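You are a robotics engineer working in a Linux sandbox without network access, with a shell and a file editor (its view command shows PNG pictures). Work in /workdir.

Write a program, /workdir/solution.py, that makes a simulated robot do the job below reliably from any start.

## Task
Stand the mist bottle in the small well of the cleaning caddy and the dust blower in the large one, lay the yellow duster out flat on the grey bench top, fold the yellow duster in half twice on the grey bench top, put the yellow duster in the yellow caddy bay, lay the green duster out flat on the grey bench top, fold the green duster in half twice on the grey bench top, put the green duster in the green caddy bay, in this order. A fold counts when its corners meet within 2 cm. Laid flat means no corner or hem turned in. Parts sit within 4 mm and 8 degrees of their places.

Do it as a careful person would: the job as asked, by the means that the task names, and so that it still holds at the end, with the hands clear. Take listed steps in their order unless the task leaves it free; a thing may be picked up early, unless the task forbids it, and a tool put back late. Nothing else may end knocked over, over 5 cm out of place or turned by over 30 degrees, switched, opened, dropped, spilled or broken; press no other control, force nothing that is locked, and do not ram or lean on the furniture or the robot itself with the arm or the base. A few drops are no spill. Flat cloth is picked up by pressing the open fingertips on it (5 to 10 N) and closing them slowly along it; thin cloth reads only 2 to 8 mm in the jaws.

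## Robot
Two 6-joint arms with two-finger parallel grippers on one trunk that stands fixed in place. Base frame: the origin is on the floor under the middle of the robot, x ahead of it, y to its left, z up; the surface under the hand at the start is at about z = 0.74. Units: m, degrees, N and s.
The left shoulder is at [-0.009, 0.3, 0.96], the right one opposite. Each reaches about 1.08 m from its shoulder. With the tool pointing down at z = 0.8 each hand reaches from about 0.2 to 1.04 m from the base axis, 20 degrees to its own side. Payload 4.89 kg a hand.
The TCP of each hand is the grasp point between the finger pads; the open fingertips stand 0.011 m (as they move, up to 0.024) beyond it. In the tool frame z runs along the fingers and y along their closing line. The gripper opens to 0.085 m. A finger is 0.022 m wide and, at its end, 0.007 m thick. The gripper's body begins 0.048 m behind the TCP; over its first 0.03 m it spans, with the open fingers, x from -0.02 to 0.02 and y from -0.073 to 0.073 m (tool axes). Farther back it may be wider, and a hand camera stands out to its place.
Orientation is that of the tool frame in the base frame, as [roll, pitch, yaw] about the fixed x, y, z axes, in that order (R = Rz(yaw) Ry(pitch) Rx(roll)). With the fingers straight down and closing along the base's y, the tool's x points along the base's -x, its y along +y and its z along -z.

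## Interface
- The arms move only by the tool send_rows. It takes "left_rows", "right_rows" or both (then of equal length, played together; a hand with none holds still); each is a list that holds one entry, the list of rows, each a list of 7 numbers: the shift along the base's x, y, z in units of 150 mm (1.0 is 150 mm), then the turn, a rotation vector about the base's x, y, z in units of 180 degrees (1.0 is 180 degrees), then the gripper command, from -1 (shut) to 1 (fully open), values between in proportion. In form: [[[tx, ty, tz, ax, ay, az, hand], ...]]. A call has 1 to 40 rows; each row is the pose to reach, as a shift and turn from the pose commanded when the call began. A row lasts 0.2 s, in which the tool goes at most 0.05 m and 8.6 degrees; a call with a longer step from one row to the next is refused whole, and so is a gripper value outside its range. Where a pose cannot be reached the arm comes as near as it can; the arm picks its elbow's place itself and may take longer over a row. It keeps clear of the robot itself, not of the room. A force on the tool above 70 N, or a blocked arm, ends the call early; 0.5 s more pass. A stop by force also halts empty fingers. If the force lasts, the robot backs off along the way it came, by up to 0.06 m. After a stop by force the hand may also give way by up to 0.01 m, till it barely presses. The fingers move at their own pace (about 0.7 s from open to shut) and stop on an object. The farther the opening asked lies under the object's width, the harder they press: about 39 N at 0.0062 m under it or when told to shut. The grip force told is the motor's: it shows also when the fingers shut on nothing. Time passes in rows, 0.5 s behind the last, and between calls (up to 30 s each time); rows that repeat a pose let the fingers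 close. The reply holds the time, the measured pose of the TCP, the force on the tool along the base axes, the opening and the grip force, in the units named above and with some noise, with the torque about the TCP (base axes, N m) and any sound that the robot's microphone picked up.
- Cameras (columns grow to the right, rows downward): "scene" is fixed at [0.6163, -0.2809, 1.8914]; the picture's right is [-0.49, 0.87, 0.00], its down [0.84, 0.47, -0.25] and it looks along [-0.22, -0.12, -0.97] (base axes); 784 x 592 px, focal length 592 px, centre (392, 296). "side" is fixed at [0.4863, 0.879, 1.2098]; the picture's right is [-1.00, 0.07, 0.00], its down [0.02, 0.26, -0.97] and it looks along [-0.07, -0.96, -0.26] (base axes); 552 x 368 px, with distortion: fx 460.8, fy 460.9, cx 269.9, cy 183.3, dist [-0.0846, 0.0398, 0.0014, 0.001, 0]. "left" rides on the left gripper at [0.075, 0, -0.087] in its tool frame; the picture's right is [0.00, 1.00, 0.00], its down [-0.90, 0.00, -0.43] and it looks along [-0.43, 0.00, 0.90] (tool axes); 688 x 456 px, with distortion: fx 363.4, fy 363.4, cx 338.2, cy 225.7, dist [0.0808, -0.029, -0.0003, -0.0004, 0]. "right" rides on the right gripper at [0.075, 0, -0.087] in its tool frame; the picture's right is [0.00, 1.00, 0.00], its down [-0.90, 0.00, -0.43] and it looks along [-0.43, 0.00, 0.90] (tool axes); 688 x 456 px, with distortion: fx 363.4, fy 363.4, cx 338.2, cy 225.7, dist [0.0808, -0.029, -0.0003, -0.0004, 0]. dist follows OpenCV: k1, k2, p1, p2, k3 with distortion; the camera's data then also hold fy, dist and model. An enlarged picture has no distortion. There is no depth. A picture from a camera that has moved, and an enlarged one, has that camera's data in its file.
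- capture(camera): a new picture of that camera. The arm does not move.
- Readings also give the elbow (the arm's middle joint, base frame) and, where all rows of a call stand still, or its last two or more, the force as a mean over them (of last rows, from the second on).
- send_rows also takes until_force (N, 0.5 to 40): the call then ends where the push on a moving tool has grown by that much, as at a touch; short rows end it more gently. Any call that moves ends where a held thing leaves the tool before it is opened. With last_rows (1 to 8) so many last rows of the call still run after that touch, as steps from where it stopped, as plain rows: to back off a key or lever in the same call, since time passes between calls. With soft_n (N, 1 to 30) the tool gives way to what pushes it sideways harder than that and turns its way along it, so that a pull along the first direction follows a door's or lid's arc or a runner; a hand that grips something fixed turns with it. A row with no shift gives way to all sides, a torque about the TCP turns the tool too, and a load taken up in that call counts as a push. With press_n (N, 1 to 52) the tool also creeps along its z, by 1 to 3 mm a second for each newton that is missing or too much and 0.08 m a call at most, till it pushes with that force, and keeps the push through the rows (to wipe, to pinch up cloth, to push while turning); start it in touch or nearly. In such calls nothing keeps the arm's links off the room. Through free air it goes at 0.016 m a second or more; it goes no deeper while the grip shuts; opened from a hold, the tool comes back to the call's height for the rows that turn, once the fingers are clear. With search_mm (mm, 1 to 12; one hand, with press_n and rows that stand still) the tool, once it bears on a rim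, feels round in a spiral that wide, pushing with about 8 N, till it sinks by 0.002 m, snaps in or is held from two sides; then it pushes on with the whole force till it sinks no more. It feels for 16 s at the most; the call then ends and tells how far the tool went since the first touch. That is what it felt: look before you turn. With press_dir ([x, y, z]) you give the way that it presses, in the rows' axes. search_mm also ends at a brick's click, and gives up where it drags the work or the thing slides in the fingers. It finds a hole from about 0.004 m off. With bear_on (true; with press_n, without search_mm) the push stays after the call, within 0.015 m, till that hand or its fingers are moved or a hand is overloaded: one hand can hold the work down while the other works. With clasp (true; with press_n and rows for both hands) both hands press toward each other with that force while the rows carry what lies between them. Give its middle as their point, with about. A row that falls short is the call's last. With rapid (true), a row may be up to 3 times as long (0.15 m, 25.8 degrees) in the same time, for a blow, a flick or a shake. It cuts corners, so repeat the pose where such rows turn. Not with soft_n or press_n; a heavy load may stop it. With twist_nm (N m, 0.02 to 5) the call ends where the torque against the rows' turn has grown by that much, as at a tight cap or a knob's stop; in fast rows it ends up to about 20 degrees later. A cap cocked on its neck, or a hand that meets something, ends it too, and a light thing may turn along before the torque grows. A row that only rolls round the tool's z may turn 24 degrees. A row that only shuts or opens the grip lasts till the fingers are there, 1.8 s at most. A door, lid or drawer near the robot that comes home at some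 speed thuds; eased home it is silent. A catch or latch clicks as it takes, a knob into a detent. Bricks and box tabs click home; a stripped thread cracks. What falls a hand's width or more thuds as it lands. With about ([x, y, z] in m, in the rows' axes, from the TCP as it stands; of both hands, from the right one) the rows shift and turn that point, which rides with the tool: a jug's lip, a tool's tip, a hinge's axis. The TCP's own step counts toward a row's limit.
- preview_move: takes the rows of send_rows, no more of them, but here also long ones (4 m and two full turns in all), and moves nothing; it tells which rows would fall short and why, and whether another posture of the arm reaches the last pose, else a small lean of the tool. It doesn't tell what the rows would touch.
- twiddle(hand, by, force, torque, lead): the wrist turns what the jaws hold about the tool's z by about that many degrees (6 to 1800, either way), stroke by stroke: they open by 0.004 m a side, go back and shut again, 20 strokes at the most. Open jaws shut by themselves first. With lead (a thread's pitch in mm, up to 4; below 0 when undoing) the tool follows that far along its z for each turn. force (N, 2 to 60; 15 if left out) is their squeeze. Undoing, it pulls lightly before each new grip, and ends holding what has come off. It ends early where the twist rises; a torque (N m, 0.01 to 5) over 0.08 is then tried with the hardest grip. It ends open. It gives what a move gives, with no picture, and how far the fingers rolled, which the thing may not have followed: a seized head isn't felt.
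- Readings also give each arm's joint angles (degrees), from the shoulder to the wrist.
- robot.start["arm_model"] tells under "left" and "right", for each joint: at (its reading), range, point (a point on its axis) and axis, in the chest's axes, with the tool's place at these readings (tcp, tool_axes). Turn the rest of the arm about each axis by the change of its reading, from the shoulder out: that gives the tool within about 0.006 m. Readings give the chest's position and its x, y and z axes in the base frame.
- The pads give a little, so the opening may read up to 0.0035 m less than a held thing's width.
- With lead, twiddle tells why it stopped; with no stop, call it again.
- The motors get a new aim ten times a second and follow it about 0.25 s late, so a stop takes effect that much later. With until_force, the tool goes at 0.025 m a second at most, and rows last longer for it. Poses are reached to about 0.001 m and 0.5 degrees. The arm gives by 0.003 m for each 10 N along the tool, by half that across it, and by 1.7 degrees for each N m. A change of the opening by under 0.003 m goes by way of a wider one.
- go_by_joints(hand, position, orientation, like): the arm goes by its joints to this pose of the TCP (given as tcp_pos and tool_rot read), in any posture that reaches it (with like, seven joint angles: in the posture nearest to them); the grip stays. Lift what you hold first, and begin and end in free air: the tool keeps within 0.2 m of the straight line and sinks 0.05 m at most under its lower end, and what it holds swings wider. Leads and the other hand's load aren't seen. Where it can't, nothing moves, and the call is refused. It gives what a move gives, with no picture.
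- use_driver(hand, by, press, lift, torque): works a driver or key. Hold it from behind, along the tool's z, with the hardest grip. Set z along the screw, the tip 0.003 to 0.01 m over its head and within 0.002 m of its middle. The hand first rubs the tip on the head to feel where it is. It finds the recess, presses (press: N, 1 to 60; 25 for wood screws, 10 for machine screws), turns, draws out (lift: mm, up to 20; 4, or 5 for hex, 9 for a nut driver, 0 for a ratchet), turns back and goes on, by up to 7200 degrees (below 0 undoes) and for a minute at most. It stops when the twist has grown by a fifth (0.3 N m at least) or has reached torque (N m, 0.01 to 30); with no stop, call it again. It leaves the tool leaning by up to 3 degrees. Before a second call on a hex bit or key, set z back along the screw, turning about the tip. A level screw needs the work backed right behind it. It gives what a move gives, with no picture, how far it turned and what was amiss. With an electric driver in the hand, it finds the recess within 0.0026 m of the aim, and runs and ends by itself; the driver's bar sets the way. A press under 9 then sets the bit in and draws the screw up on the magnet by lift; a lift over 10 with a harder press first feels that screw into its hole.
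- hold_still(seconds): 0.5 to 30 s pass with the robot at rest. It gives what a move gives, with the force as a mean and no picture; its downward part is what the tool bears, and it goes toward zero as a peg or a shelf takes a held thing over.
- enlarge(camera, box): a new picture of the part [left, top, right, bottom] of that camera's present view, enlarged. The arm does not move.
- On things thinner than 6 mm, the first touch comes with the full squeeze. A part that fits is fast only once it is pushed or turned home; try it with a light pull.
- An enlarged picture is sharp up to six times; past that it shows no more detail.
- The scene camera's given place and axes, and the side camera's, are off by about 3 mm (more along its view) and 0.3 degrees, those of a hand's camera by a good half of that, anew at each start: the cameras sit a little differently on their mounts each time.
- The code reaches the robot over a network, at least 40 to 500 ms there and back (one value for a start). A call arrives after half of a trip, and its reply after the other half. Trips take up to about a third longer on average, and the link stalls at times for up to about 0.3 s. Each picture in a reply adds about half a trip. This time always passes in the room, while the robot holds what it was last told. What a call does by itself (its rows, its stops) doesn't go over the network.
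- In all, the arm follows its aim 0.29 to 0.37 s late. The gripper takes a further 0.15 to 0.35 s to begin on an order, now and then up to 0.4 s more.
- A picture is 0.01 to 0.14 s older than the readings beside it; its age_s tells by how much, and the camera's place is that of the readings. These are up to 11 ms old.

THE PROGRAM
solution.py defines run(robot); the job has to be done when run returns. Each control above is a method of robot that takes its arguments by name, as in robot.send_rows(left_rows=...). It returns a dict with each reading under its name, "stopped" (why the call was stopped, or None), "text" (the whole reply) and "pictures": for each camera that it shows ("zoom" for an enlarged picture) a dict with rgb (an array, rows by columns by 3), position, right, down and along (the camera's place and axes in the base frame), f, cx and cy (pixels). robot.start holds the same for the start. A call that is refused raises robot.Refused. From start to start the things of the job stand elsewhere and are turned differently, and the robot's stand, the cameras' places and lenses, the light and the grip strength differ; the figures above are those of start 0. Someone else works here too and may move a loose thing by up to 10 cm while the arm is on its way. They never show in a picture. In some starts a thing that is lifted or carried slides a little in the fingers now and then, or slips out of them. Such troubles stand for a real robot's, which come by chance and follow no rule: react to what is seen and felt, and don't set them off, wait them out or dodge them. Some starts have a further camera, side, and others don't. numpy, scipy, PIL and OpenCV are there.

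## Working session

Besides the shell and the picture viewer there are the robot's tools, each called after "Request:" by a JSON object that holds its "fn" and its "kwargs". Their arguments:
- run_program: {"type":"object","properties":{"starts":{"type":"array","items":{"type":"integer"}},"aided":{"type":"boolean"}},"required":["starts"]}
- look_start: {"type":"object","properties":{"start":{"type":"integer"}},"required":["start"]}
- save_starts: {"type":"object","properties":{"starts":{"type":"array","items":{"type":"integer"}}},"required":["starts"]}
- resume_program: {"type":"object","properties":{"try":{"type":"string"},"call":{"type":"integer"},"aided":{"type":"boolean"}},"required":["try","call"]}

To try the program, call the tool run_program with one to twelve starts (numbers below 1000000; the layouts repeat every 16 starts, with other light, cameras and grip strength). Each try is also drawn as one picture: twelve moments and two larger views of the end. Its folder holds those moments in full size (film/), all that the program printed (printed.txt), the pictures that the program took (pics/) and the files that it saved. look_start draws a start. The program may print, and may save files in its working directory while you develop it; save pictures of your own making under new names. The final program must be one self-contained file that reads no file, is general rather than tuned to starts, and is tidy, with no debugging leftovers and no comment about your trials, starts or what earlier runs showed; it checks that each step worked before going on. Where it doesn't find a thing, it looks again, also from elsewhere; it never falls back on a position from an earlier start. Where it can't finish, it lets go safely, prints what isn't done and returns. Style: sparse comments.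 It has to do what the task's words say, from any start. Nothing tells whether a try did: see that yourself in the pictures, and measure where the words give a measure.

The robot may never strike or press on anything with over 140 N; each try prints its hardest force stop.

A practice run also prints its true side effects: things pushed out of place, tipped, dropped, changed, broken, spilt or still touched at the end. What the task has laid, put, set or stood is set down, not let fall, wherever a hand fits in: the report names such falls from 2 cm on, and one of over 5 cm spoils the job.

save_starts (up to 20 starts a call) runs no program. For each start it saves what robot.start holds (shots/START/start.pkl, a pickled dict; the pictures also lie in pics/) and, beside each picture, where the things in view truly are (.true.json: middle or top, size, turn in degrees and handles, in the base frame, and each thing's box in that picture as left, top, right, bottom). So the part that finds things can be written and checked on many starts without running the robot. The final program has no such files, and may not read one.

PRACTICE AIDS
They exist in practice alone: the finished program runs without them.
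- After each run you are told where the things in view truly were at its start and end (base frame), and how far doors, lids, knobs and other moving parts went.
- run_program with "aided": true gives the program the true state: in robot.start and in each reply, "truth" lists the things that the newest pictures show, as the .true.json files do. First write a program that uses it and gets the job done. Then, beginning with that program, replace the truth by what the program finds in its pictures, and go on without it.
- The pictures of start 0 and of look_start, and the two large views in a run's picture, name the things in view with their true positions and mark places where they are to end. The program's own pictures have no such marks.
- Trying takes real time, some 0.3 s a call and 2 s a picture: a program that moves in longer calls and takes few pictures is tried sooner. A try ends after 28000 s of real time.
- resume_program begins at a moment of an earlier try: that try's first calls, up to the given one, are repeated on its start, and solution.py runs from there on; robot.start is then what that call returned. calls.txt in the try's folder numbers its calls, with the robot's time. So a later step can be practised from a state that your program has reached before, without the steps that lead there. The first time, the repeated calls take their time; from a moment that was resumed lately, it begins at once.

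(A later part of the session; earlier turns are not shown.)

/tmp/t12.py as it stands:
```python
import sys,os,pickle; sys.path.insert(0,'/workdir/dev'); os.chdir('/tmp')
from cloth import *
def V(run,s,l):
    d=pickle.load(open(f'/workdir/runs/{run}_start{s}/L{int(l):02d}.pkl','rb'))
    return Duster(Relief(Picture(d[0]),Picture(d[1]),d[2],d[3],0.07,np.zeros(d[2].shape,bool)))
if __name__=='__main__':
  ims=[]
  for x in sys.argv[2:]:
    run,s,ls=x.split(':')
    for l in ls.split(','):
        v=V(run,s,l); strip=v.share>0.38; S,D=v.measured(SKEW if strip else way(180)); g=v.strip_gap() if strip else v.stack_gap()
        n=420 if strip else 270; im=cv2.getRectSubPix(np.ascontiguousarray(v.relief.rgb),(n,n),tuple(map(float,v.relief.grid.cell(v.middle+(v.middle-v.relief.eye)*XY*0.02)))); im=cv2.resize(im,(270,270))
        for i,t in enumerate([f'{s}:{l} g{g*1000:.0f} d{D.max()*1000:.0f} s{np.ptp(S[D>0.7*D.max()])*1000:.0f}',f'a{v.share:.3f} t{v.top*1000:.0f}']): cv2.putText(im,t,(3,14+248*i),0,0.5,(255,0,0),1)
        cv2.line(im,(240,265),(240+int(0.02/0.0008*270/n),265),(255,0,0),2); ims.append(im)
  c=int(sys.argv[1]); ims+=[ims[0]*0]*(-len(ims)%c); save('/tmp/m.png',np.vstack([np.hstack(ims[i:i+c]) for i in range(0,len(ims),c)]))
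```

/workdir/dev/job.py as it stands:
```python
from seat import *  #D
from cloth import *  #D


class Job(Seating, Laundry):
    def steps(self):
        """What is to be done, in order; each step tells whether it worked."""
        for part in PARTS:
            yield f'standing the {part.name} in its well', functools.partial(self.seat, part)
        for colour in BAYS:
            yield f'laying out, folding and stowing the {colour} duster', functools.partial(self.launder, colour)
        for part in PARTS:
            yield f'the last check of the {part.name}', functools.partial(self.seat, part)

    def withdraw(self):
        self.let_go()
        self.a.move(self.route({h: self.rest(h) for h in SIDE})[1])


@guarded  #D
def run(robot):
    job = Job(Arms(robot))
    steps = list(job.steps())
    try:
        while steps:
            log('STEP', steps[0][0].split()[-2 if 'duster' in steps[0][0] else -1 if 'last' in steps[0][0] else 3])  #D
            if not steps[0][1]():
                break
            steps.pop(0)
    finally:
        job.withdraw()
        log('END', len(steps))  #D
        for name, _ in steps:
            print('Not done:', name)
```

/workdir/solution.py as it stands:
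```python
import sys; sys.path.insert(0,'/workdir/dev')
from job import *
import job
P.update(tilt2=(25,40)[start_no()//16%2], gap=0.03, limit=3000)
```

```bash
cd /workdir; cat dev/hands.py; for d in runs/024_*; do echo $d; grep -A12 -m1 CRASH $d/printed.txt | tail -1; tail -2 $d/printed.txt | cut -c1-150; done; ls runs/024_start208 runs/024_start208/pics | head -80
```

```text
from sight import *  #D
PARTS = (BOTTLE, BLOWER)
EYE, GAZE = vec(0.075, 0, -0.087), unit(vec(-0.43, 0, 0.9))


class Mishap(Exception):
    pass


def easy(hand, p, R):
    """Whether the arm takes this pose with room to spare, well ahead of the trunk."""
    joints, span, roll = wrist(hand, p, R)
    return 0.25 < span < 0.8 and -150 < roll < 160 and joints[:, 0].min() > 0.17


class Hands:
    """Moves that keep clear of the room and of the other arm."""

    def __init__(self, arms):
        self.a, self.mid = arms, 0.0
        self.room = Room(behind=[block((-0.72, 0), (1, 4), 0, 3)])

    def rest(self, hand):
        return [(vec(0.56, self.mid + 0.44 * SIDE[hand], 1.0), down(), 1.0)]

    def clearance(self, ways, start=None, load=None, without=()):
        """The least room that is left on these ways; load gives the balls that a hand carries."""
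        def gaps(row):
            balls = [np.vstack([body(h, p, R, (g + 1) * 0.0425), placed((load or {}).get(h, np.zeros((0, 4))), p, R)])
                     for h, (p, R, g) in zip(SIDE, row)]
            return np.r_[gap(*balls) - 0.008, [0.82 - stretch(h, p, R)[0] for h, (p, R, _) in zip(SIDE, row)],
                         self.room.gaps(np.vstack(balls), without)]

        now = {h: self.a.pose(h) for h in SIDE}
        poses = self.a.rows({h: ways.get(h, []) for h in SIDE}, 0.25, start or now)
        tight = 0 if start else np.minimum(0, gaps(now.values()) - 0.003)
        self.why = lambda: min(((g.min(), int(g.argmin()), row[0][0], row[1][0]) for row in zip(*poses.values()) for g in [gaps(row) - tight]), key=lambda x: x[0])  #D
        return min(((gaps(row) - tight).min() for row in zip(*poses.values())), default=1.0)

    def route(self, goals, start=None):
        """The clearance and the waypoints of a way to each hand's goals: up first, then round the other arm."""
        best = None
        for aside, height in ((0, 0.84), (0.1, 0.86), (0, 0.95), (0.2, 0.95)):
            ways = {}
            for h, points in goals.items():
                (here, R, _), (q, S, g) = start[h] if start else self.a.pose(h), points[0]
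                p, step = at(here, max(here[2], height)), vec(0, aside * SIDE[h], 0)
                q = at(q, max(q[2], height)) + step
                roll, half = stretch(h, q, S)[1] - stretch(h, p, R)[1], (p + step + q) / 2
                ways[h] = [(p, reaching(h, p, R, 0.812)) if p[2] > here[2] + 0.005 else (),
                           (p + step, reaching(h, p + step, R, 0.812)) if aside and p[2] < 0.99 else (),
                           (half, reaching(h, half, R @ turn(UP, -SIDE[h] * roll / 2), 0.812), g) if abs(roll) > 140 else (),
                           (q, reaching(h, q, S, 0.812), g), *(points if norm(q - points[0][0]) > 0.001 else [(), *points[1:]])]
            clear = self.clearance(ways, start)
            if not best or clear > best[0] + 0.002:
                best = clear, ways
            if clear > 0:
                break
        return best

    def travel(self, goals, **options):
        clear, ways = self.route(goals)
        if clear < 0: self.clearance(ways); log('TIGHT', self.why())  #D
        stopped = self.a.move(ways, **options)
        short = max(norm(self.a.pos(h) - points[-1][0]) for h, points in goals.items())
        if stopped or short > 0.012:
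            raise Mishap(stopped or 'out of reach')


class Lookout(Hands):
    """Finds the things on the bench and keeps the model of the room up to date."""

    def __init__(self, arms):
        super().__init__(arms)
        self.caddy = self.near = self.wall = None
        self.guesses, self.heaps, self.stocktakes = {part: [] for part in PARTS}, {}, 0
        self.chance = np.random.default_rng(0)

    def overview(self):
        """Four pictures of the bench from high up, each time from somewhat elsewhere."""
        shift, pictures = (0, 0.07, -0.07)[self.stocktakes % 3], []
        self.stocktakes += 1
        for ys in ((0.33, -0.3), (0.03, -0.58)):
            self.travel({h: [(vec(0.345 + abs(shift) / 3, y + shift, 1.2), down(), 1.0)] for h, y in zip(SIDE, ys)}, hold=2)
            pictures += [self.a.see(h).balanced() for h in SIDE]
        return pictures

    def take_stock(self):
        pictures = self.overview()
        self.place_caddy(*find_caddy(pictures))
        if not self.wall:
            self.place_walls(*find_walls(pictures))
        self.place_tub(pictures)
        response, basket = find_basket(pictures)
        if response > 0.35:
            yaw = heading(basket.R[:, 0])
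            self.room['basket'] = [block(basket.p, np.add(BASKET, 0.02), yaw, BASKET_TOP + 0.005),
                                   block(basket.p, np.subtract(BASKET, 0.06), yaw, BASKET_TOP + 0.035)]
            self.room['beyond'] = [block((self.wall + 0.16, basket.p[1] + 0.64), (1, 1), 0, 3)]
            self.mid = min(0.0, basket.p[1] - 0.329)
        for part in PARTS:
            self.place_part(part, [pose for _, pose in part.search(pictures)[:2]])
        self.heaps = {colour: find_heap(pictures, colour, basket.p if response > 0.35 else None) for colour in BAYS}
        log('stock', 'wall', self.wall, 'basket', response, basket.p, 'mid', self.mid, self.heaps, {p.name: [(g.p, g.R[:, 2]) for g in v] for p, v in self.guesses.items()})  #D

    def place_caddy(self, quality, pose):
        log('caddy', quality, pose.p, heading(pose.R[:, 0]))  #D
        if quality < 0.4:
            raise Mishap('the caddy is out of sight')
        self.caddy, yaw = pose, heading(pose.R[:, 0])
        self.near = max((pose.p + pose.R @ vec(BAY[0], y, 0))[0] for y in (-0.135, 0.135)) + 0.001
        self.room['caddy'] = [wall for colour in BAYS for wall in frame(self.bay(colour), BAY, yaw, RIM, 0.004)]
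        self.room['caddy'] += [block(pose.p + pose.R @ at(PLATE, 0), 2 * np.array(PLATE[2:4]), yaw, PLATE[6])]
        self.room['caddy'] += [block(self.well(part), (0, 0), 0, RIM, part.radius + 0.005) for part in PARTS]

    def place_walls(self, response, ahead, right):
        if response < 0.3:
            raise Mishap('the wall is out of sight')
        self.wall = ahead
        self.room['walls'] = [block((ahead + 0.5, 0), (1, 4), 0, 3), block((0, right - 0.5), (4, 1), 0, 3)]

    def place_tub(self, pictures):
        response, tub = find_tub(pictures)
        log('tub', response, tub.p, heading(tub.R[:, 0]))  #D
        if response > 0.3:
            self.room['tub'] = frame(tub.p, np.add(TUB, 0.004), heading(tub.R[:, 0]), TUB_TOP, 0.019)

    def place_part(self, part, poses):
        self.guesses[part] = poses
        self.room[part.name] = part.blocks(poses[0]) if poses else []

    def bay(self, colour):
        return at(self.caddy.p + self.caddy.R @ BAYS[colour], FLOOR)

    def well(self, part):
        return at(self.caddy.p + self.caddy.R @ part.well, FLOOR)

    def check_caddy(self, pictures):
        """Find the caddy anew, and shift each picture's camera so that they all agree on its place."""
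        found = CADDY.fit(pictures, self.caddy, (0.003, 0.003, 0, 0, 0, 0.015))
        self.place_caddy(*(found if found[0] > 0.5 else max(found, find_caddy(pictures), key=lambda x: x[0])))
        for picture in pictures if len(pictures) > 1 else ():
            _, seen = CADDY.fit([picture], self.caddy, (0.002, 0.002, 0.002, 0, 0, 0.008))
            R = self.caddy.R @ seen.R.T
            log('  register', _, (seen.p - self.caddy.p) * 1000, heading(R[:, 0]))  #D
            picture.pos, picture.axes = self.caddy.p + R @ (picture.pos - seen.p), picture.axes @ R.T

    def views(self, hand, target, other):
        """(cost, two poses) from which a hand sees a point from two sides, past the balls of the other arm."""
        found = []
        for yaw, pitch in itertools.product(range(-180, 180, 15), (32, 48)):
            R = down(yaw, pitch - 25.5)
            eye = target - R @ GAZE * 0.3
            p = eye - R @ EYE
            if easy(hand, p, R):
                balls = body(hand, p, R, 0.085)
                line = np.c_[np.linspace(eye, target - R @ GAZE * 0.06, 13), np.full(13, 0.01)]
                if self.room.gap(balls) > 0.02 and gap(balls, other) > 0.035:
                    hidden = gap(line, other) < 0 or self.room.gap(line) < 0
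                    found.append((hidden + (48 - pitch) / 60 + 0.2 * self.chance.random(), yaw, stretch(hand, p, R)[1], (p, R, 1.0)))
        pairs = [(a[0] + b[0] + abs(abs(wrap(a[1] - b[1])) - 80) / 50 + degrees(a[3][1] @ self.a.rot(hand).T) / 300, a[3], b[3])
                 for a, b in itertools.permutations(found, 2) if abs(a[2] - b[2]) < 140 and abs(wrap(a[1] - b[1])) > 40]
        return sorted(pairs, key=lambda pair: pair[0])

    def inspect(self, target, holder=None):
        """Two close pictures of a point; a hand that holds something stays where it is."""
        options = []
        for hand in SIDE.keys() - {holder}:
            p, R, _ = self.a.pose(holder) if holder else self.rest(OTHER[hand])[0]
            options += [(*pair, hand) for pair in self.views(hand, target, body(OTHER[hand], p, R, 0.05))[:16]]
        for _, first, second, hand in sorted(options, key=lambda option: option[0]):
            goals = {h: [first] if h == hand else self.rest(h) for h in SIDE if h != holder}
            there = {h: goals[h][0] if h in goals else self.a.pose(h) for h in SIDE}
            if self.route({hand: [second]}, there)[0] > 0 and self.route(goals)[0] > 0:
                self.travel(goals, hold=2)
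                pictures = [self.a.see(hand).balanced()]
                self.travel({hand: [second]}, hold=2)
                log('inspect', hand, _, first[0], second[0])  #D
                return pictures + [self.a.see(hand).balanced()]
        raise Mishap('no view within reach')
runs/024_start208
Not done: the last check of the dust blower
crash, see log
runs/024_start211
Not done: the last check of the dust blower
crash, see log
runs/024_start213
Not done: the last check of the dust blower
crash, see log
runs/024_start218
Not done: the last check of the dust blower
crash, see log
runs/024_start220
Not done: the last check of the dust blower
crash, see log
runs/024_start223
Not done: the last check of the dust blower
crash, see log
runs/024_start227
Not done: the last check of the dust blower
crash, see log
runs/024_start228
Not done: the last check of the dust blower
crash, see log
runs/024_start230
Not done: the last check of the dust blower
crash, see log
runs/024_start235
Not done: the last check of the dust blower
crash, see log
runs/024_start237
Not done: the last check of the dust blower
crash, see log
runs/024_start239
Not done: the last check of the dust blower
crash, see log
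runs/024_start208:
L01.pkl
L01.png
L02.pkl
L02.png
L03.pkl
L03.png
L04.pkl
L04.png
L05.pkl
L05.png
L06.pkl
L06.png
L07.pkl
L07.png
L08.pkl
L08.png
L09.pkl
L09.png
L10.pkl
L10.png
L11.pkl
L11.png
L12.pkl
L12.png
L13.pkl
L13.png
L14.pkl
L14.png
L15.pkl
L15.png
L16.pkl
L16.png
L17.pkl
L17.png
L18.pkl
L18.png
L19.pkl
L19.png
L20.pkl
L20.png
L21.pkl
L21.png
L22.pkl
L22.png
L23.pkl
L23.png
L24.pkl
L24.png
L25.pkl
L25.png
S01.png
S02.png
S03.png
S04.png
S05.png
S06.png
S07.png
S08.png
calls.txt
film
film.png
log.txt
pics
printed.txt
solution.py

runs/024_start208/pics:
000_left.json
000_left.png
000_right.json
000_right.png
000_scene.json
000_scene.png
000_side.json
000_side.png
002_left.json
002_left.png
003_right.json
003_right.png
```

```bash
cd /workdir; for d in runs/024_*; do tail -1 $d/log.txt >/dev/null; grep -E "Error" $d/log.txt | tail -1; done; nproc; python3 /tmp/t12.py 6 024:208:8,22,23 024:211:12,13,21 024:213:10,28,29 024:218:11,30 024:220:12,13 024:223:13 024:227:8 024:230:12,25,26 024:235:18,19 024:237:12 024:239:26,27
```

```text
TimeoutError
TimeoutError
TimeoutError
TimeoutError
TimeoutError
TimeoutError
TimeoutError
TimeoutError
TimeoutError
TimeoutError
TimeoutError
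TimeoutError
2
```

View /tmp/m.png

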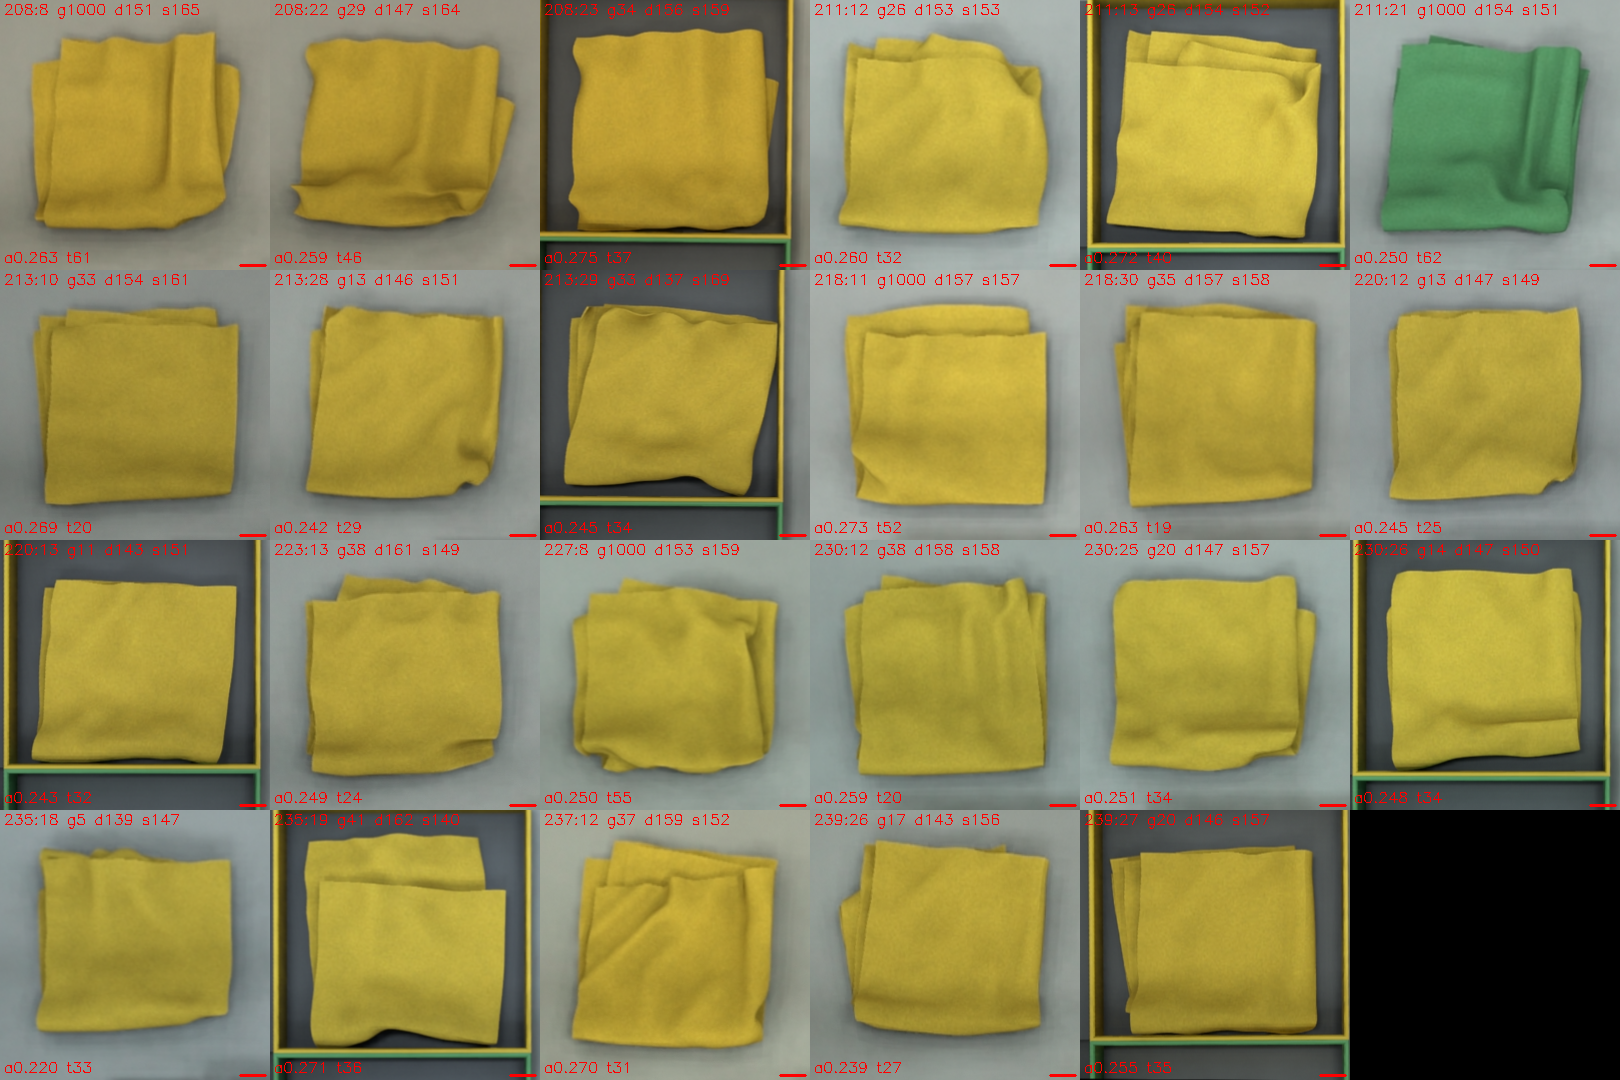

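```bash
cd /workdir; for r in $(ls runs | cut -c1-3 | uniq); do d=$(ls -d runs/${r}_* | head -1); echo "== $r n=$(ls -d runs/${r}_* | wc -l) $(stat -c %y $d/solution.py | cut -c12-16) lines=$(wc -l < $d/solution.py)"; done; grep -n "def " dev/cloth_old.py dev/cloth_015.py dev/cloth_018.py | grep -i -E "fold|lay|pinch|edge|scoop"
```

```text
== 002 n=1 19:07 lines=15
== 003 n=1 19:09 lines=19
== 004 n=4 19:11 lines=21
== 005 n=8 19:16 lines=48
== 006 n=1 19:24 lines=32
== 007 n=1 19:32 lines=31
== 008 n=1 19:35 lines=30
== 009 n=1 19:38 lines=20
== 010 n=1 19:42 lines=10
== 011 n=1 19:51 lines=40
== 013 n=10 20:10 lines=15
== 014 n=12 21:06 lines=25
== 015 n=12 21:42 lines=40
== 016 n=6 22:27 lines=30
== 017 n=12 23:31 lines=35
== 018 n=12 00:43 lines=35
== 019 n=12 02:02 lines=44
== 020 n=12 02:52 lines=85
== 021 n=8 03:40 lines=10
== 022 n=8 03:41 lines=10
== 023 n=12 04:17 lines=7
== 024 n=12 04:52 lines=4
dev/cloth_old.py:136:    def pinch(self, plan, opening=0.05, press=7, n=9, z=FELT, tall=0.06):
dev/cloth_old.py:162:    def unpinch(self, ways, opening=0.05, press=4, n=7):
dev/cloth_015.py:197:    def pinch(self, plan, opening, z=FELT, shift=1, force=7, step=0.006):
dev/cloth_015.py:211:    def unpinch(self, inner, opening):
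dev/cloth_015.py:468:    def laying(self, plan, spine, ahead, length, tilt, z=TOP, drag=0.0):
dev/cloth_015.py:477:    def lay(self, steps, ahead, tilt):
dev/cloth_015.py:487:    def fold(self, v, k, hands, spine, ahead, tilt, opening=0.04):
dev/cloth_018.py:237:    def pinch(self, plan, opening, z=FELT, force=6):
dev/cloth_018.py:251:    def unpinch(self, inner, opening, more=0.0):
dev/cloth_018.py:552:    def laying(self, plan, spin, spine, ahead, length, tilt, z=TOP, drag=0.0):
dev/cloth_018.py:562:    def lay(self, steps, ahead, tilt):
dev/cloth_018.py:573:    def fold(self, v, spots, across, spine, ahead, tilt, drag, opening=0.04):
dev/cloth_018.py:588:    def first_fold(self, v, proud):
dev/cloth_018.py:595:    def second_fold(self, v):
```

```bash
cd /workdir; for r in 005 007 008 009 010 011 013 014 015 019 020; do d=$(ls -d runs/${r}_* | head -1); echo "=================== $r"; cat $d/solution.py; done
```

```text
=================== 005
import sys; sys.path.insert(0,'/workdir/dev')
from base import *
def run(robot):
    b=Bot(robot); S=start_no(); h='right'
    bx,by,_=b.thing('grey bench top')['top']; X=bx+0.2
    def rep(tag): b.log(tag,b.state(h))
    def pinch(p,yaw,w,floor,mode):
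        R=reach(h,V(p[0],p[1],0.77),yaw)
        b.move(right=[(V(p[0],p[1],0.88),R,G(w)),(V(p[0],p[1],floor+tip(w)+0.015),None)])
        b.move(right=[(V(p[0],p[1],floor),None)],until_force=4,speed=0.02); rep('touch')
        if mode==0:
            b.jaws(h,0,rows=1,press_n=7)
        elif mode==1:
            q=b.pos(h); R=b.rot(h); ws=np.linspace(w,0,int(w/0.005)+1)[1:]
            b.path({h:[(q+V(0,0,tip(x)-tip(w)-0.001),R,G(x)) for x in ws]+[(q+V(0,0,tip(0)-tip(w)-0.001),R,-1)]*2})
        else:
            b.jaws(h,w,rows=2,press_n=7); rep('pressed')
            q=b.pos(h); R=b.rot(h); ws=np.linspace(w,0,int(w/0.005)+1)[1:]
            b.path({h:[(q+V(0,0,tip(x)-tip(w)),R,G(x)) for x in ws]},press_n=7)
        rep('pinch')
        b.move(right=[(V(p[0],p[1],0.85),None)],speed=0.15); rep('lift')
    def hang_and_lay(y0,dy,n):
        top=V(X,y0,1.2); R=reach(h,top,0)
        q=b.pos(h)
        b.move(right=[(V(q[0],q[1],1.1),reach(h,V(q[0],q[1],1.1),0)),(top,R)]); rep('up')
        b.see('left')
        b.path({h:[(top+V(0,0,d),R,-1) for d in [-.12,-.12,0,0]*3]},rapid=True); rep('shaken')
        b.see('left')
        m=V(X,y0+dy*0.45,0.785)
        b.move(right=[(m,reach(h,m,0)),(m+V(0,dy*0.05,0),None)],speed=0.2); rep('laid')
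        b.jaws(h,0.06)
        v=V(X-0.1,y0+dy*0.3,1.08)
        b.move(right=[(b.pos(h)+V(0,0,0.08),None,1),(v,reach(h,v,0))])
        cam=b.see(h); im,P=topview(cam,X-0.2,X+0.2,y0+dy*0.3-0.3,y0+dy*0.3+0.3,0.745)
        save(f'top{n}.png',im)
        m=biggest(cmask(im,'yellow')*(P[...,0]>bx+0.045),5); pts=P[m>0]
        e=pts[np.argmin(pts[:,1]*dy)]; near=pts[np.linalg.norm(pts-e,axis=1)<0.05]
        d=unit(near.mean(0)-e); b.log('area',m.sum()/1e6,e,d)
        return e,d
    m=np.array(b.thing('yellow duster')['centre'])
    b.move(left=[(V(.62,.3,1.15),None),(V(.7,.25,1.05),down(-75,55))])
    pinch(m,0,0.07,0.745,S%3)
    e,d=hang_and_lay(-0.38,1,0)
    for n,(y0,dy) in enumerate([(-0.38,1),(-0.38,1)]):
        yaw=np.degrees(np.arctan2(d[1],d[0]))-90
        yaw=(yaw+90)%180-90
        pinch(e+d*0.02,yaw,0.06,0.74,S%3)
        e,d=hang_and_lay(y0,dy,n+1)
=================== 007
import sys; sys.path.insert(0,'/workdir/dev')
from base import *
def run(robot):
    b=Bot(robot)
    B=V(0.955,-0.055,0); C=V(0.70,-0.168,0); e=unit(B-C); n=V(-e[1],e[0],0)
    b.move(left=[(V(.7,.25,1.0),down(0)),(V(.85,.1,0.9),reach('left',V(.85,.1,0.9),0))],right=[(V(.74,-.17,0.9),down(0))])
    pinch(b,{'left':(B-e*0.032+n*0.013,-e),'right':(C+e*0.032+n*0.013,e)})
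    b.see('right'); b.see('left')
    L,Rr=b.pos('left'),b.pos('right')
    b.move(left=[(L+V(0,0,.03),None)],right=[(Rr+V(0,0,.03),None)],speed=0.1)
    b.log(b.state('left'),b.state('right'))
    tighten(b,SIDE)
    def both(x,z,y=-0.12,d=0.17):
        return {h:(V(x,y+SIDE[h]*d/2,z),reach(h,V(x,y+SIDE[h]*d/2,z),0)) for h in SIDE}
    b.move(**both(0.8,1.08),speed=0.15); b.log(b.state('left'),b.state('right'))
    b.see('side'); b.see('right'); b.see('scene')
    for d in (0.18,0.19,0.2,0.21,0.22,0.23):
        b.move(**both(0.8,1.08,d=d),hold=3); b.log(d,b.r['left_mean force'],b.r['right_mean force'])
        if abs(b.r['left_mean force'][1])>1: break
    b.see('right'); b.see('scene')
    b.move(**both(0.94,1.05,d=d))
    b.move(**both(0.94,1.02,d=d))
    b.move(**both(0.70,0.78,d=d),speed=0.15)
    b.move(**both(0.67,0.768,d=d),speed=0.1)
    b.see('right'); b.see('left')
    b.path({h:[(b.pos(h),b.rot(h),-1)]*2 for h in SIDE},press_n=3)
    b.path({h:[(b.pos(h)+V(0,SIDE[h]*0.025*i/4,0),b.rot(h),G(0.05*i/4)) for i in range(1,5)] for h in SIDE},press_n=3)
    b.log(b.state('left'),b.state('right'))
    b.move(**{h:[(b.pos(h)+V(0,0,.08),None)] for h in SIDE})
    b.move(left=[(V(.6,.3,1.05),down(0))])
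    view(b,'a',(0.8,-0.12))
=================== 008
import sys; sys.path.insert(0,'/workdir/dev')
from base import *
def run(robot):
    b=Bot(robot)
    B=V(0.955,-0.055,0); C=V(0.70,-0.168,0); e=unit(B-C); n=V(-e[1],e[0],0)
    b.move(left=[(V(.7,.25,1.0),down(0)),(V(.85,.1,0.9),reach('left',V(.85,.1,0.9),0))],right=[(V(.74,-.17,0.9),down(0))])
    pinch(b,{'left':(B-e*0.032+n*0.013,-e),'right':(C+e*0.032+n*0.013,e)})
    b.see('right'); b.see('left')
    L,Rr=b.pos('left'),b.pos('right')
    b.move(left=[(L+V(0,0,.03),None)],right=[(Rr+V(0,0,.03),None)],speed=0.1)
    b.log(b.state('left'),b.state('right'))
    def both(x,z,y=-0.12,d=0.17):
        return {h:(V(x,y+SIDE[h]*d/2,z),reach(h,V(x,y+SIDE[h]*d/2,z),0)) for h in SIDE}
    b.move(**both(0.8,1.08),speed=0.15); b.log(b.state('left'),b.state('right'))
    b.see('side'); b.see('right'); b.see('scene')
    for d in (0.18,0.19,0.2,0.21,0.22,0.23):
        b.move(**both(0.8,1.08,d=d),hold=3); b.log(d,b.r['left_mean force'],b.r['right_mean force'])
        if abs(b.r['left_mean force'][1])>1: break
    b.see('right'); b.see('scene')
    b.move(**both(0.94,1.05,d=d))
    b.move(**both(0.94,1.02,d=d))
    b.move(**both(0.70,0.78,d=d),speed=0.15)
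    b.move(**both(0.67,0.768,d=d),speed=0.1)
    b.see('right'); b.see('left')
    b.path({h:[(b.pos(h),b.rot(h),-1)]*2 for h in SIDE},press_n=3)
    b.path({h:[(b.pos(h)+V(0,SIDE[h]*0.025*i/4,0),b.rot(h),G(0.05*i/4)) for i in range(1,5)] for h in SIDE},press_n=3)
    b.log(b.state('left'),b.state('right'))
    b.move(**{h:[(b.pos(h)+V(0,0,.08),None)] for h in SIDE})
    b.move(left=[(V(.6,.3,1.05),down(0))])
    view(b,'a',(0.8,-0.12))
=================== 009
import sys; sys.path.insert(0,'/workdir/dev')
from base import *
def run(robot):
    b=Bot(robot); h='right'
    B=V(0.955,-0.055,0); C=V(0.70,-0.168,0); e=unit(B-C); A=V(0.85,0.07,0); f=unit(B-A)
    b.move(left=[(V(.6,.3,1.05),down(0))])
    c=V(0.915,-0.045,0); out=unit(e+f)
    im,P=close_look(b,h,c,'a0')
    def cycle(k,p,d,w,rev):
        pinch(b,{h:(p,d)},w=w); q=b.pos(h)
        save(f'p{k}.png',b.see(h).rgb)
        b.move(right=[(q+V(0,0,0.04),None),(q+V(0,0,0.002),None)],speed=0.1); b.log(b.state(h))
        if rev: unpinch(b,{h:d},w=w)
        else:
            b.move(right=[(q+V(0,0,0.005),None)]); b.jaws(h,0.04)
        im,P=close_look(b,h,c,f'a{k}'); return tip_of(im,P,out)
    B=cycle(1,B-f*0.032-e*0.013,-f,0.05,True)
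    B=cycle(2,B-f*0.012-e*0.015,-f,0.05,True)
    B=cycle(3,B-out*0.022,-out,0.05,True)
    B=cycle(4,B-f*0.032-e*0.013,-f,0.05,False)
=================== 010
import sys; sys.path.insert(0,'/workdir/dev')
from base import *
def run(robot):
    b=Bot(robot); h='right'; c=(0.81,-0.02)
    b.move(left=[(V(.6,.35,1.05),down(0))])
    view(b,'a0',c,stereo=True)
    spread(b,h,V(0.77,-0.12,0),V(-0.07,-0.048,0)); view(b,'a1',c)
    spread(b,h,V(0.825,0.065,0),V(0.2,1,0)); view(b,'a2',c)
    slide(b,h,V(0.755,-0.02,0),V(0.83,-0.02,0),press=3); view(b,'a3',c)
    slide(b,h,V(0.83,-0.02,0),V(0.76,-0.02,0),press=8); view(b,'a4',c)
=================== 011
import sys; sys.path.insert(0,'/workdir/dev')
from cloth import *
def run(robot):
    v=int(open('/workdir/dev/counter').read()); open('/workdir/dev/counter','w').write(str(v+1))
    w=Work(robot); a=w.a
    B=vec(0.955,-0.055,0); C=vec(0.70,-0.168,0); e=unit(B-C); n=vec(-e[1],e[0],0)
    a.move({'left':[(vec(.7,.25,1.0),down(0))],'right':[(vec(.74,-.17,0.9),down(0))]})
    if v%2==0:
        spec={'left':(B-e*0.032+n*0.011,-e),'right':(C+e*0.032+n*0.013,e)}
    else:
        spec={'left':(B+unit(n-e)*0.04,unit(n-e)),'right':(C+e*0.032+n*0.013,e)}
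    w.pinch(spec)
    R0={h:a.rot(h) for h in SIDE}; P={h:a.pos(h)+a.rot(h)[:,2]*tip(0) for h in SIDE}
    spin=90-heading(P['left']-P['right']); d=norm(P['left']-P['right']); log('spin',spin,'d',d)
    yaw={h:wrap(heading(spec[h][1])-90,180)+spin for h in SIDE}
    ways={h:turn(UP,spin)@spec[h][1] for h in SIDE}
    def both(x,z,d,lean=0,flat=False):
        out={}
        for h in SIDE:
            q=vec(x,w.mid+SIDE[h]*d/2,z)
            R=level(h,q+UP*0.02,yaw[h]) if flat else reaching(h,q+UP*0.02,down(yaw[h]))
            out[h]=[(q-R[:,2]*tip(0),R)]
        return out
    a.move({h:[(a.pos(h)+UP*0.04,)] for h in SIDE},speed=0.12)
    a.move(both(0.8,1.06,d)); log(state(a,'left'),state(a,'right'))
    for d in np.arange(d+0.005,0.25,0.008):
        a.move(both(0.8,1.06,d),hold=2); f=(a.force('right')-a.force('left'))[1]/2; log(d,f)
        if abs(f)>1.2: break
    d-=0.005
    a.move(both(w.near+0.02,1.06,d)); a.see('side'); a.see('left')
    for x,z in ((0.07,1.0),(0.14,0.92),(0.22,0.83),(0.28,0.77)):
        a.move(both(w.near+x,z,d),speed=0.15); a.see('side')
    a.move(both(w.near+0.31,0.75,d,flat=True),speed=0.1); a.see('side'); a.see('left'); a.see('right')
    a.move(both(w.near+0.315,FELT+0.003,d,flat=True),speed=0.1)
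    w.unpinch(ways)
    r=w.look('yellow')
    m=w.mid; x=w.near+0.30
    w.stroke('left',vec(x,m+0.03,0),vec(x,m-0.05,0),vec(x+0.01,m-0.16,0))
    w.stroke('right',vec(x,m-0.03,0),vec(x,m+0.05,0),vec(x+0.01,m+0.16,0))
    r=w.look('yellow')
=================== 013
import sys; sys.path.insert(0,'/workdir/dev')
from cloth import *
@guarded
def run(robot):
    w,T=setup(robot); S=start_no(); rng=np.random.default_rng(S)
    w.order=[(0,2,1),(2,0,1),(1,2,0)][S%3]
    from_tub(w,np.array(T['yellow duster']['centre']))
    for k in range(7):
        r=w.look('yellow')
        if k==6 or time.time()-T0>900: break
        try:
            if w.step(r,rng): break
        except Slip as e:
            log('SLIP',e,state(w.a,'left'),state(w.a,'right'))
            w.a.move({h:[(None,None,1.0)] for h in SIDE})
=================== 014
import sys; sys.path.insert(0,'/workdir/dev')
from cloth import *
@guarded
def run(robot):
    w,T=setup(robot); S=start_no(); a=w.a
    k=[0,3,4,12,13,1,11,15,16,19,20,29].index(S)
    P.update(opening=(0.035,0.05)[k%2],foot=(0.015,0.024)[k//2%2],tilt1=40,tilt2=(0,0,35)[k%3],two=k//4%2==0 if k<8 else k%2==0,limit=1000,peek=peeker(robot,a))
    log({k:v for k,v in P.items() if k!='peek'})
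    from_tub(w,np.array(T['yellow duster']['centre']))
    v=w.flatten('yellow',9)
    if v is None:
        v=w.look('yellow')
        if v.area<0.8*SIZE**2: return
    w.fold(v,0,2,vec(w.near+0.1,w.mid,0),vec(-1,0,0),P['tilt1'])
    v=w.look('yellow')
    try: w.fold(v,1,1+P['two'],vec(w.near+0.14,w.mid-0.1,0),vec(0,-1,0),P['tilt2'])
    except Mishap as e:
        log('MISHAP',e)
        if 'reach' not in str(e): raise
        w.fold(v,1,1,vec(w.near+0.14,w.mid-0.1,0),vec(0,-1,0),P['tilt2'])
    v=w.look('yellow')
    bay=at(T['yellow caddy bay']['top'],0)
    w.stow(v,bay)
    w.travel({'right':[(at(bay-vec(0.03,0,0),1.0),down(),1.0)]},hold=2)
    save('B.png',a.see('right').rgb)
=================== 015
import sys; sys.path.insert(0,'/workdir/dev')
from cloth import *
TRIALS=[(.07,.04,4),(.07,.04,20),(.07,.04,40),(.07,.085,9),(.07,.06,20),(.014,.04,9),(.04,.06,9),(.04,.04,9),(.14,.04,9),('edge',.05,9),(.07,.04,9,'fast'),(.07,.04,9,'lean')]
def trial(w,v,t,off):
    a=w.a; s,o,F=t[:3]
    along=unit(v.quad[2]-v.quad[1]); inward=cross(UP,along)
    if s=='edge':
        k=0 if off<0 else 2
        d=cross(UP,unit(v.quad[k+1]-v.quad[k])); p=(v.quad[k]+v.quad[k+1])/2+d*(o/2-0.008); shift=1
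    else:
        p=(v.quad[1]+v.quad[2])/2+along*off+inward*s; d=along; shift=0
        if s>0.13: p=(v.quad[0]+v.quad[3])/2+along*off-inward*0.004
    plans=[pl for _,pl in w.plans([[(p,d,0)]],o,shift=shift)]
    if 'lean' in t: plans=[pl for pl in plans if abs(list(pl.values())[0].lean)>30]
    plan=plans[0]; (h,st),=plan.items()
    w.mark(v,str(t),plan)
    try: w.pinch(plan,o,shift=shift,force=F,step=0.03 if 'fast' in t else 0.006)
    except Mishap as e: log('miss',e)
    w0=a.width(h); p0=a.pos(h)
    a.move({h:[(p0+UP*0.02,)]},speed=0.1); w1=a.width(h)
    a.move({h:[(p0+UP*0.002,)]},speed=0.1)
    log('TRIAL',t,'off',off,'lean',st.lean,'w',w0*1000,w1*1000)
    w.unpinch({h:d*shift},o)
@guarded
def run(robot):
    w,T=setup(robot); S=start_no(); a=w.a
    P.update(kinds='BCD',back=0.0,limit=1100,peek=peeker(robot,a) if 'side' in robot.start['pictures'] else lambda:0)
    from_tub(w,np.array(T['yellow duster']['centre']))
    v=w.flatten('yellow',11)
    if v is None:
        v=w.look('yellow')
        if v.area<0.8*SIZE**2: return
    w.fold(v,0,2,vec(w.near+0.08,w.mid,0),vec(-1,0,0),P['tilt1'])
    for n,i in enumerate(np.random.default_rng(S).permutation(12)[:8]):
        v=w.look('yellow')
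        if not 0.4<v.area/SIZE**2<0.62: break
        trial(w,v,TRIALS[i],(0,0.075,-0.075)[n%3])
    P['limit']=1700
    log('AGAIN')
    if time.time()-T0<1500: w.flatten('yellow',5)
=================== 019
import sys; sys.path.insert(0,'/workdir/dev')
from cloth import *
def shot(a,h,name,points=None):
    p=a.see(h) if points is None else a.zoom(h,points)
    pickle.dump((p.data,TRUTH[0]),open(name+'.pkl','wb')); save(name+'.png',p.rgb)
def aim(target,dist,yaw,pitch):
    R=down(yaw,pitch-25.5); along=R@unit(vec(-.43,0,.9))
    return target-along*dist-R@vec(.075,0,-.087),R,1.0
def close(w,name,c,dist,yaw,pitch,half):
    try:
        w.travel({'left':[aim(c,dist,yaw,pitch)],'right':w.rest('right')},hold=2)
    except Mishap as e: log('noview',e)
    shot(w.a,'left',f'{name}{w.n:02d}',[c+vec(x,y,0)*half for x in(-1,1) for y in(-1,1)])
@guarded
def run(robot):
    w,T=setup(robot); a=w.a; P['limit']=1900; P['tilt2']=25; P['peek']=peeker(robot,a)
    cx,cy,_=T['grey bench top']['top']
    bays=[at(T[n]['top'],0) for n in ('yellow caddy bay','green caddy bay')]
    bays=[b for b in bays if all(np.abs(b[:2]-T[n]['centre'][:2]).max()>0.11 for n in ('mist bottle','dust blower') if n in T)]
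    colour='yellow'; place=np.array(T[colour+' duster']['centre']); toward=None
    for k in range(1 if os.environ.get('FAKE') else 6):
        if time.time()-T0>P['limit']-400: return
        log('STEP',colour)
        for _ in range(3*(place is not None)):
            try: w.fetch(colour,place,toward); break
            except Mishap as e: log('MISHAP',e); w.let_go()
        place=None
        v=w.flatten(colour)
        if not v: return
        try:
            var=(start_no()//16+k)%3; log('FOLD',var)
            w.first_fold(v,0.017 if var==0 else 0.010); v=w.look(colour)
            close(w,'E',v.halfway(v.facing(-SKEW),0)+UP*TOP,0.33,-71,55,0.06)
            for i in range(3):
                if i or var:
                    w.bare(v); v=w.look(colour)
                    close(w,'E',v.halfway(v.facing(-SKEW),0)+UP*TOP,0.33,-71,55,0.06)
                if w.second_fold(v,i==2): break
                v=w.look(colour)
            v=w.look(colour)
            close(w,'F',at(v.middle,TOP),0.36,-90,52,0.085)
            w.stow(v,bays[0]); log('STOW',bays[0]); v=w.survey(colour,bays[0][:2]-0.13,bays[0][:2]+0.13); place=bays[0]; toward=way(45)
            close(w,'G',at(v.middle,TOP),0.36,-100,40,0.085)
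        except Mishap as e: log('MISHAP',e); w.let_go()
=================== 020
import sys; sys.path.insert(0,'/workdir/dev')
from cloth import *
import cloth
def shot(a,h,name,c,half):
    p=a.zoom(h,[c+vec(x,y,0)*half for x in(-1,1) for y in(-1,1)]); save(name+'.png',p.rgb)
def aim(target,dist,yaw,pitch):
    R=down(yaw,pitch-25.5); along=R@unit(vec(-.43,0,.9))
    return target-along*dist-R@vec(.075,0,-.087),R,1.0
def close(w,name,c,dist,yaw,pitch,half):
    try: w.travel({'left':[aim(c,dist,yaw,pitch)],'right':w.rest('right')},hold=2)
    except Mishap as e: log('noview',e)
    shot(w.a,'left',f'{name}{w.n:02d}',c,half)
def single(w,spot,o):
    for _,plan in itertools.islice(w.plans([[spot]],o),8):
        if w.route(w.above(plan,o))[0]>0: return plan,next(iter(plan))
    raise Mishap('cannot')
def cure(w,v,k,kind,name):
    a=w.a; out=unit(v.square[k]-v.square.mean(0)); t=v.tips[k]; side=cross(out,UP)
    if kind in 'ABE':
        p=t-out*{'A':0.016,'B':0.006,'E':0.004}[kind]
        plan,h=single(w,Spot(p,out if abs(out[1])>abs(out[0]) else side),0.0)
        w.travel(w.above(plan,0.0))
        w.press([h],25,press_dir=[0,0,-1]); p0,R0,_=a.pose(h); q=w.tips(h)
        if kind=='B':
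            pts=[(p0+d*0.006,) for d in (out,side,-out,-side,out,side,-out,0*out)]
        else: pts=[(p0+out*(0.02 if kind=='A' else -0.025),)]
        a.move({h:pts},speed=0.025,press_n=25,press_dir=[0,0,-1])
        a.move({h:[(a.pos(h)+UP*0.03,),(None,None,jaw(0.05))]})
    else:
        o=0.045
        plan,h=single(w,Spot(t-out*0.012,-out,0,-0.0) if kind=='C' else Spot(t-out*0.013,side,0,0),o)
        w.pinch(plan,o,force=9); log('w',a.width(h))
        a.move({h:[(a.pos(h)+UP*0.025+out*0.01,),(None,None,jaw(0.05))]},speed=0.08,hold=2)
    shot(a,h,name,at(t,TOP+0.005),0.03)
VAR=[('a',.04,9,0,.013),('a',.07,9,0,.013),('a',.04,22,0,.013),('a',.07,22,24,.009),('a',.07,4,0,.013),('p',.06,9,0,.008),('p',.05,9,0,.035),('a',.055,9,16,.002)]
@guarded
def run(robot):
    w,T=setup(robot); a=w.a; P['limit']=1100; P['tilt2']=25; rng=np.random.default_rng(start_no()); fake=os.environ.get('FAKE')
    colour='yellow'; place=np.array(T[colour+' duster']['centre']); log('STEP',colour)
    for _ in range(3):
        try: w.fetch(colour,place); break
        except Mishap as e: log('MISHAP',e); w.let_go()
    cloth.KEEN=0
    v=w.flatten(colour)
    if not v: return
    for i,kind in enumerate(rng.permutation(list('ABCDE'))):
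        k=int(np.argmin(v.keen))
        if (v.keen[k]>50 and not fake) or time.time()-T0>1150: break
        try:
            if i==0:
                plan,h=single(w,Spot(v.tips[k],way(90)),0.05); w.travel({x:y[:1] for x,y in w.above(plan,0.05).items()},hold=2); shot(a,h,f'K{w.n:02d}_0',at(v.tips[k],TOP+0.005),0.03)
            log('CURE',kind,k,v.keen[k]); cure(w,v,k,kind,f'K{w.n:02d}_{kind}')
        except Mishap as e: log('MISHAP',e); w.let_go()
        v=w.look(colour)
    if not v.flat(0.3):
        P['limit']=1400; v=w.flatten(colour)
        if not v: return
    log('FOLD',0)
    w.first_fold(v,0.0); v=w.look(colour)
    close(w,'E',v.halfway(v.facing(-SKEW),0)+UP*TOP,0.33,-71,50,0.11)
    for i,n in enumerate(rng.permutation(len(VAR))):
        if time.time()-T0>1650: break
        kind,o,F,lean,inset=VAR[n]; k=v.facing(-SKEW); along=unit(v.quad[(k+1)%4]-v.quad[k]); u=cross(UP,along)
        p=v.halfway(k,0)+along*(0.065,-0.055)[i%2]; rim=v.xy[np.argmin(np.linalg.norm(v.xy-p,axis=1))]; p=rim+u*inset
        if kind=='a': s=Stance(0,p,along,0,heading(u),lean,down(heading(u),lean),None)
        else:
            yaw=heading(u)+90; lean=next((l for l in range(0,41,8) if stretch('left',touching(p,down(yaw,l),o)+UP*0.04,down(yaw,l))[0]<0.8),40); s=Stance(0,p,u,0,yaw,lean,down(yaw,lean),None)
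        try:
            if stretch('left',touching(p,s.R,o)+UP*0.02,s.R)[0]>0.812: raise Mishap('far')
            w.pinch({'left':s},o,force=F); w0=a.width('left'); q=at(a.pos('left'),touching(p,s.R,0)[2])
            up=w.held('left',w.tips('left')+UP*0.045,s.R); a.move({'left':[up]},speed=0.1,hold=2)
            log('TRY',n,i,w0,a.width('left')); shot(a,'left',f'T{i}_v{n}_{w0*1000:.1f}',at(rim,TOP+0.02),0.045)
            a.move({'left':[(q+UP*0.003,s.R)]},speed=0.08); w.unpinch({'left':0*u},o); a.move({'left':[(a.pos('left')+UP*0.03,)]})
        except Mishap as e: log('MISHAP',n,e); w.let_go()
        if i%2: v=w.look(colour)
    v=w.look(colour)
    try:
        o=0.07; k=v.facing(SKEW); spine,edge=v.halfway(k,0.0),v.halfway(k+2,0.0); u=unit(spine-edge); across=cross(u,UP)
        spots=[Spot(spine-u*0.009,across,0,0,-u*0.13),Spot(edge+u*0.013,across,0,0,u*0.2)]
        plan,course=w.folding(spots,across,vec(w.near+0.04,w.mid,0),way(180),25,0.07,o)
        if start_no()%2:
            w.pinch({'right':plan['right']},o,force=9); w.pinch({'left':plan['left']},o,force=9,alone=False)
        else: w.pinch(plan,o,force=9)
        log('CATCH',a.width('left')); w.lay(plan,course); v=w.look(colour); close(w,'F',at(v.middle,TOP),0.36,-90,40,0.085)
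    except Mishap as e: log('MISHAP',e)
```

```bash
cd /workdir; grep -h "TRIAL" runs/015_*/log.txt | sed 's/^\[[^]]*\] //' | sort | awk '{print $2,$3,$4,$5,$(NF-1),$NF}' | sort | awk '{k=$1" "$2" "$3" "$4; a[k]=a[k]" "$NF} END{for(k in a) print k":"a[k]}' | sort; grep -h " TRY" runs/020_*/log.txt | awk '{a[$3]=a[$3]" "$5*1000} END{for(k in a) print k":"a[k]}' | sort; ls runs/020_*/T*png | wc -l; python3 - <<'E'
import glob,cv2,numpy as np
fs=sorted(glob.glob('/workdir/runs/020_*/T*_v[1345]_*.png'),key=lambda f:f.split('_v')[1])
ims=[]
for f in fs[:30]:
    im=cv2.resize(cv2.imread(f),(300,200),interpolation=cv2.INTER_AREA); cv2.putText(im,f.split('start')[1],(2,14),0,0.5,(0,0,255),1); ims.append(im)
ims+=[ims[0]*0]*(-len(ims)%5)
cv2.imwrite('/tmp/m.png',np.vstack([np.hstack(ims[i:i+5]) for i in range(0,len(ims),5)]))
E
```

```text
(0.014 0.04 9) off: 2 2.1 2.9 3.1 3.2 3.6 4.2
(0.04 0.04 9) off: 1.9 2.7 2.8 4.1 4.1
(0.04 0.06 9) off: 2.5 3.3 3.7 3 3.8
(0.07 0.04 20) off: 1.7 1.9 2.4 4
(0.07 0.04 4) off: 1.8 1.9 2 2.4 1.9 3.8
(0.07 0.04 40) off: 1.9 2.7 3.2 3.7 3.9 3.9
(0.07 0.04 9 fast): 2 2 2.8 3.2 3.6 4.1 4.6 8.3
(0.07 0.04 9 lean): 2 2.3 2.7 2.7 3.3
(0.07 0.06 20) off: 2.8 2.9 3.1 4.4
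(0.07 0.085 9) off: 3.1 3.2 9.1
(0.14 0.04 9) off: 2.3 3.5 9.5
(edge 0.05 9) off: 2.7 3 3.2 3.3 3.3 3.6 3.3 4
0: 10.3 3.2 1.9 2.4 2.5 2.3 2.9 2.8
1: 4.5 4.1 3.9 3.5 6.3 3.5 10.1 3.7
2: 8.5 5.2 3 3.2 3.6 3.6 3.2
3: 4.2 84.8 2.1 82.3 2.5 65.9 87.8 2.9
4: 4 3.9 3.7 3.2 4.5 3.7
5: 8.1 8.5 2.3 2.5 1.8 2.2 2.8 2.2
6: 3 3.2 6.8 3.2 2.9 3.4 8.5 7
7: 2.7 2.1 1.9 2.9 9.6 1.8 2.9 3
61
```

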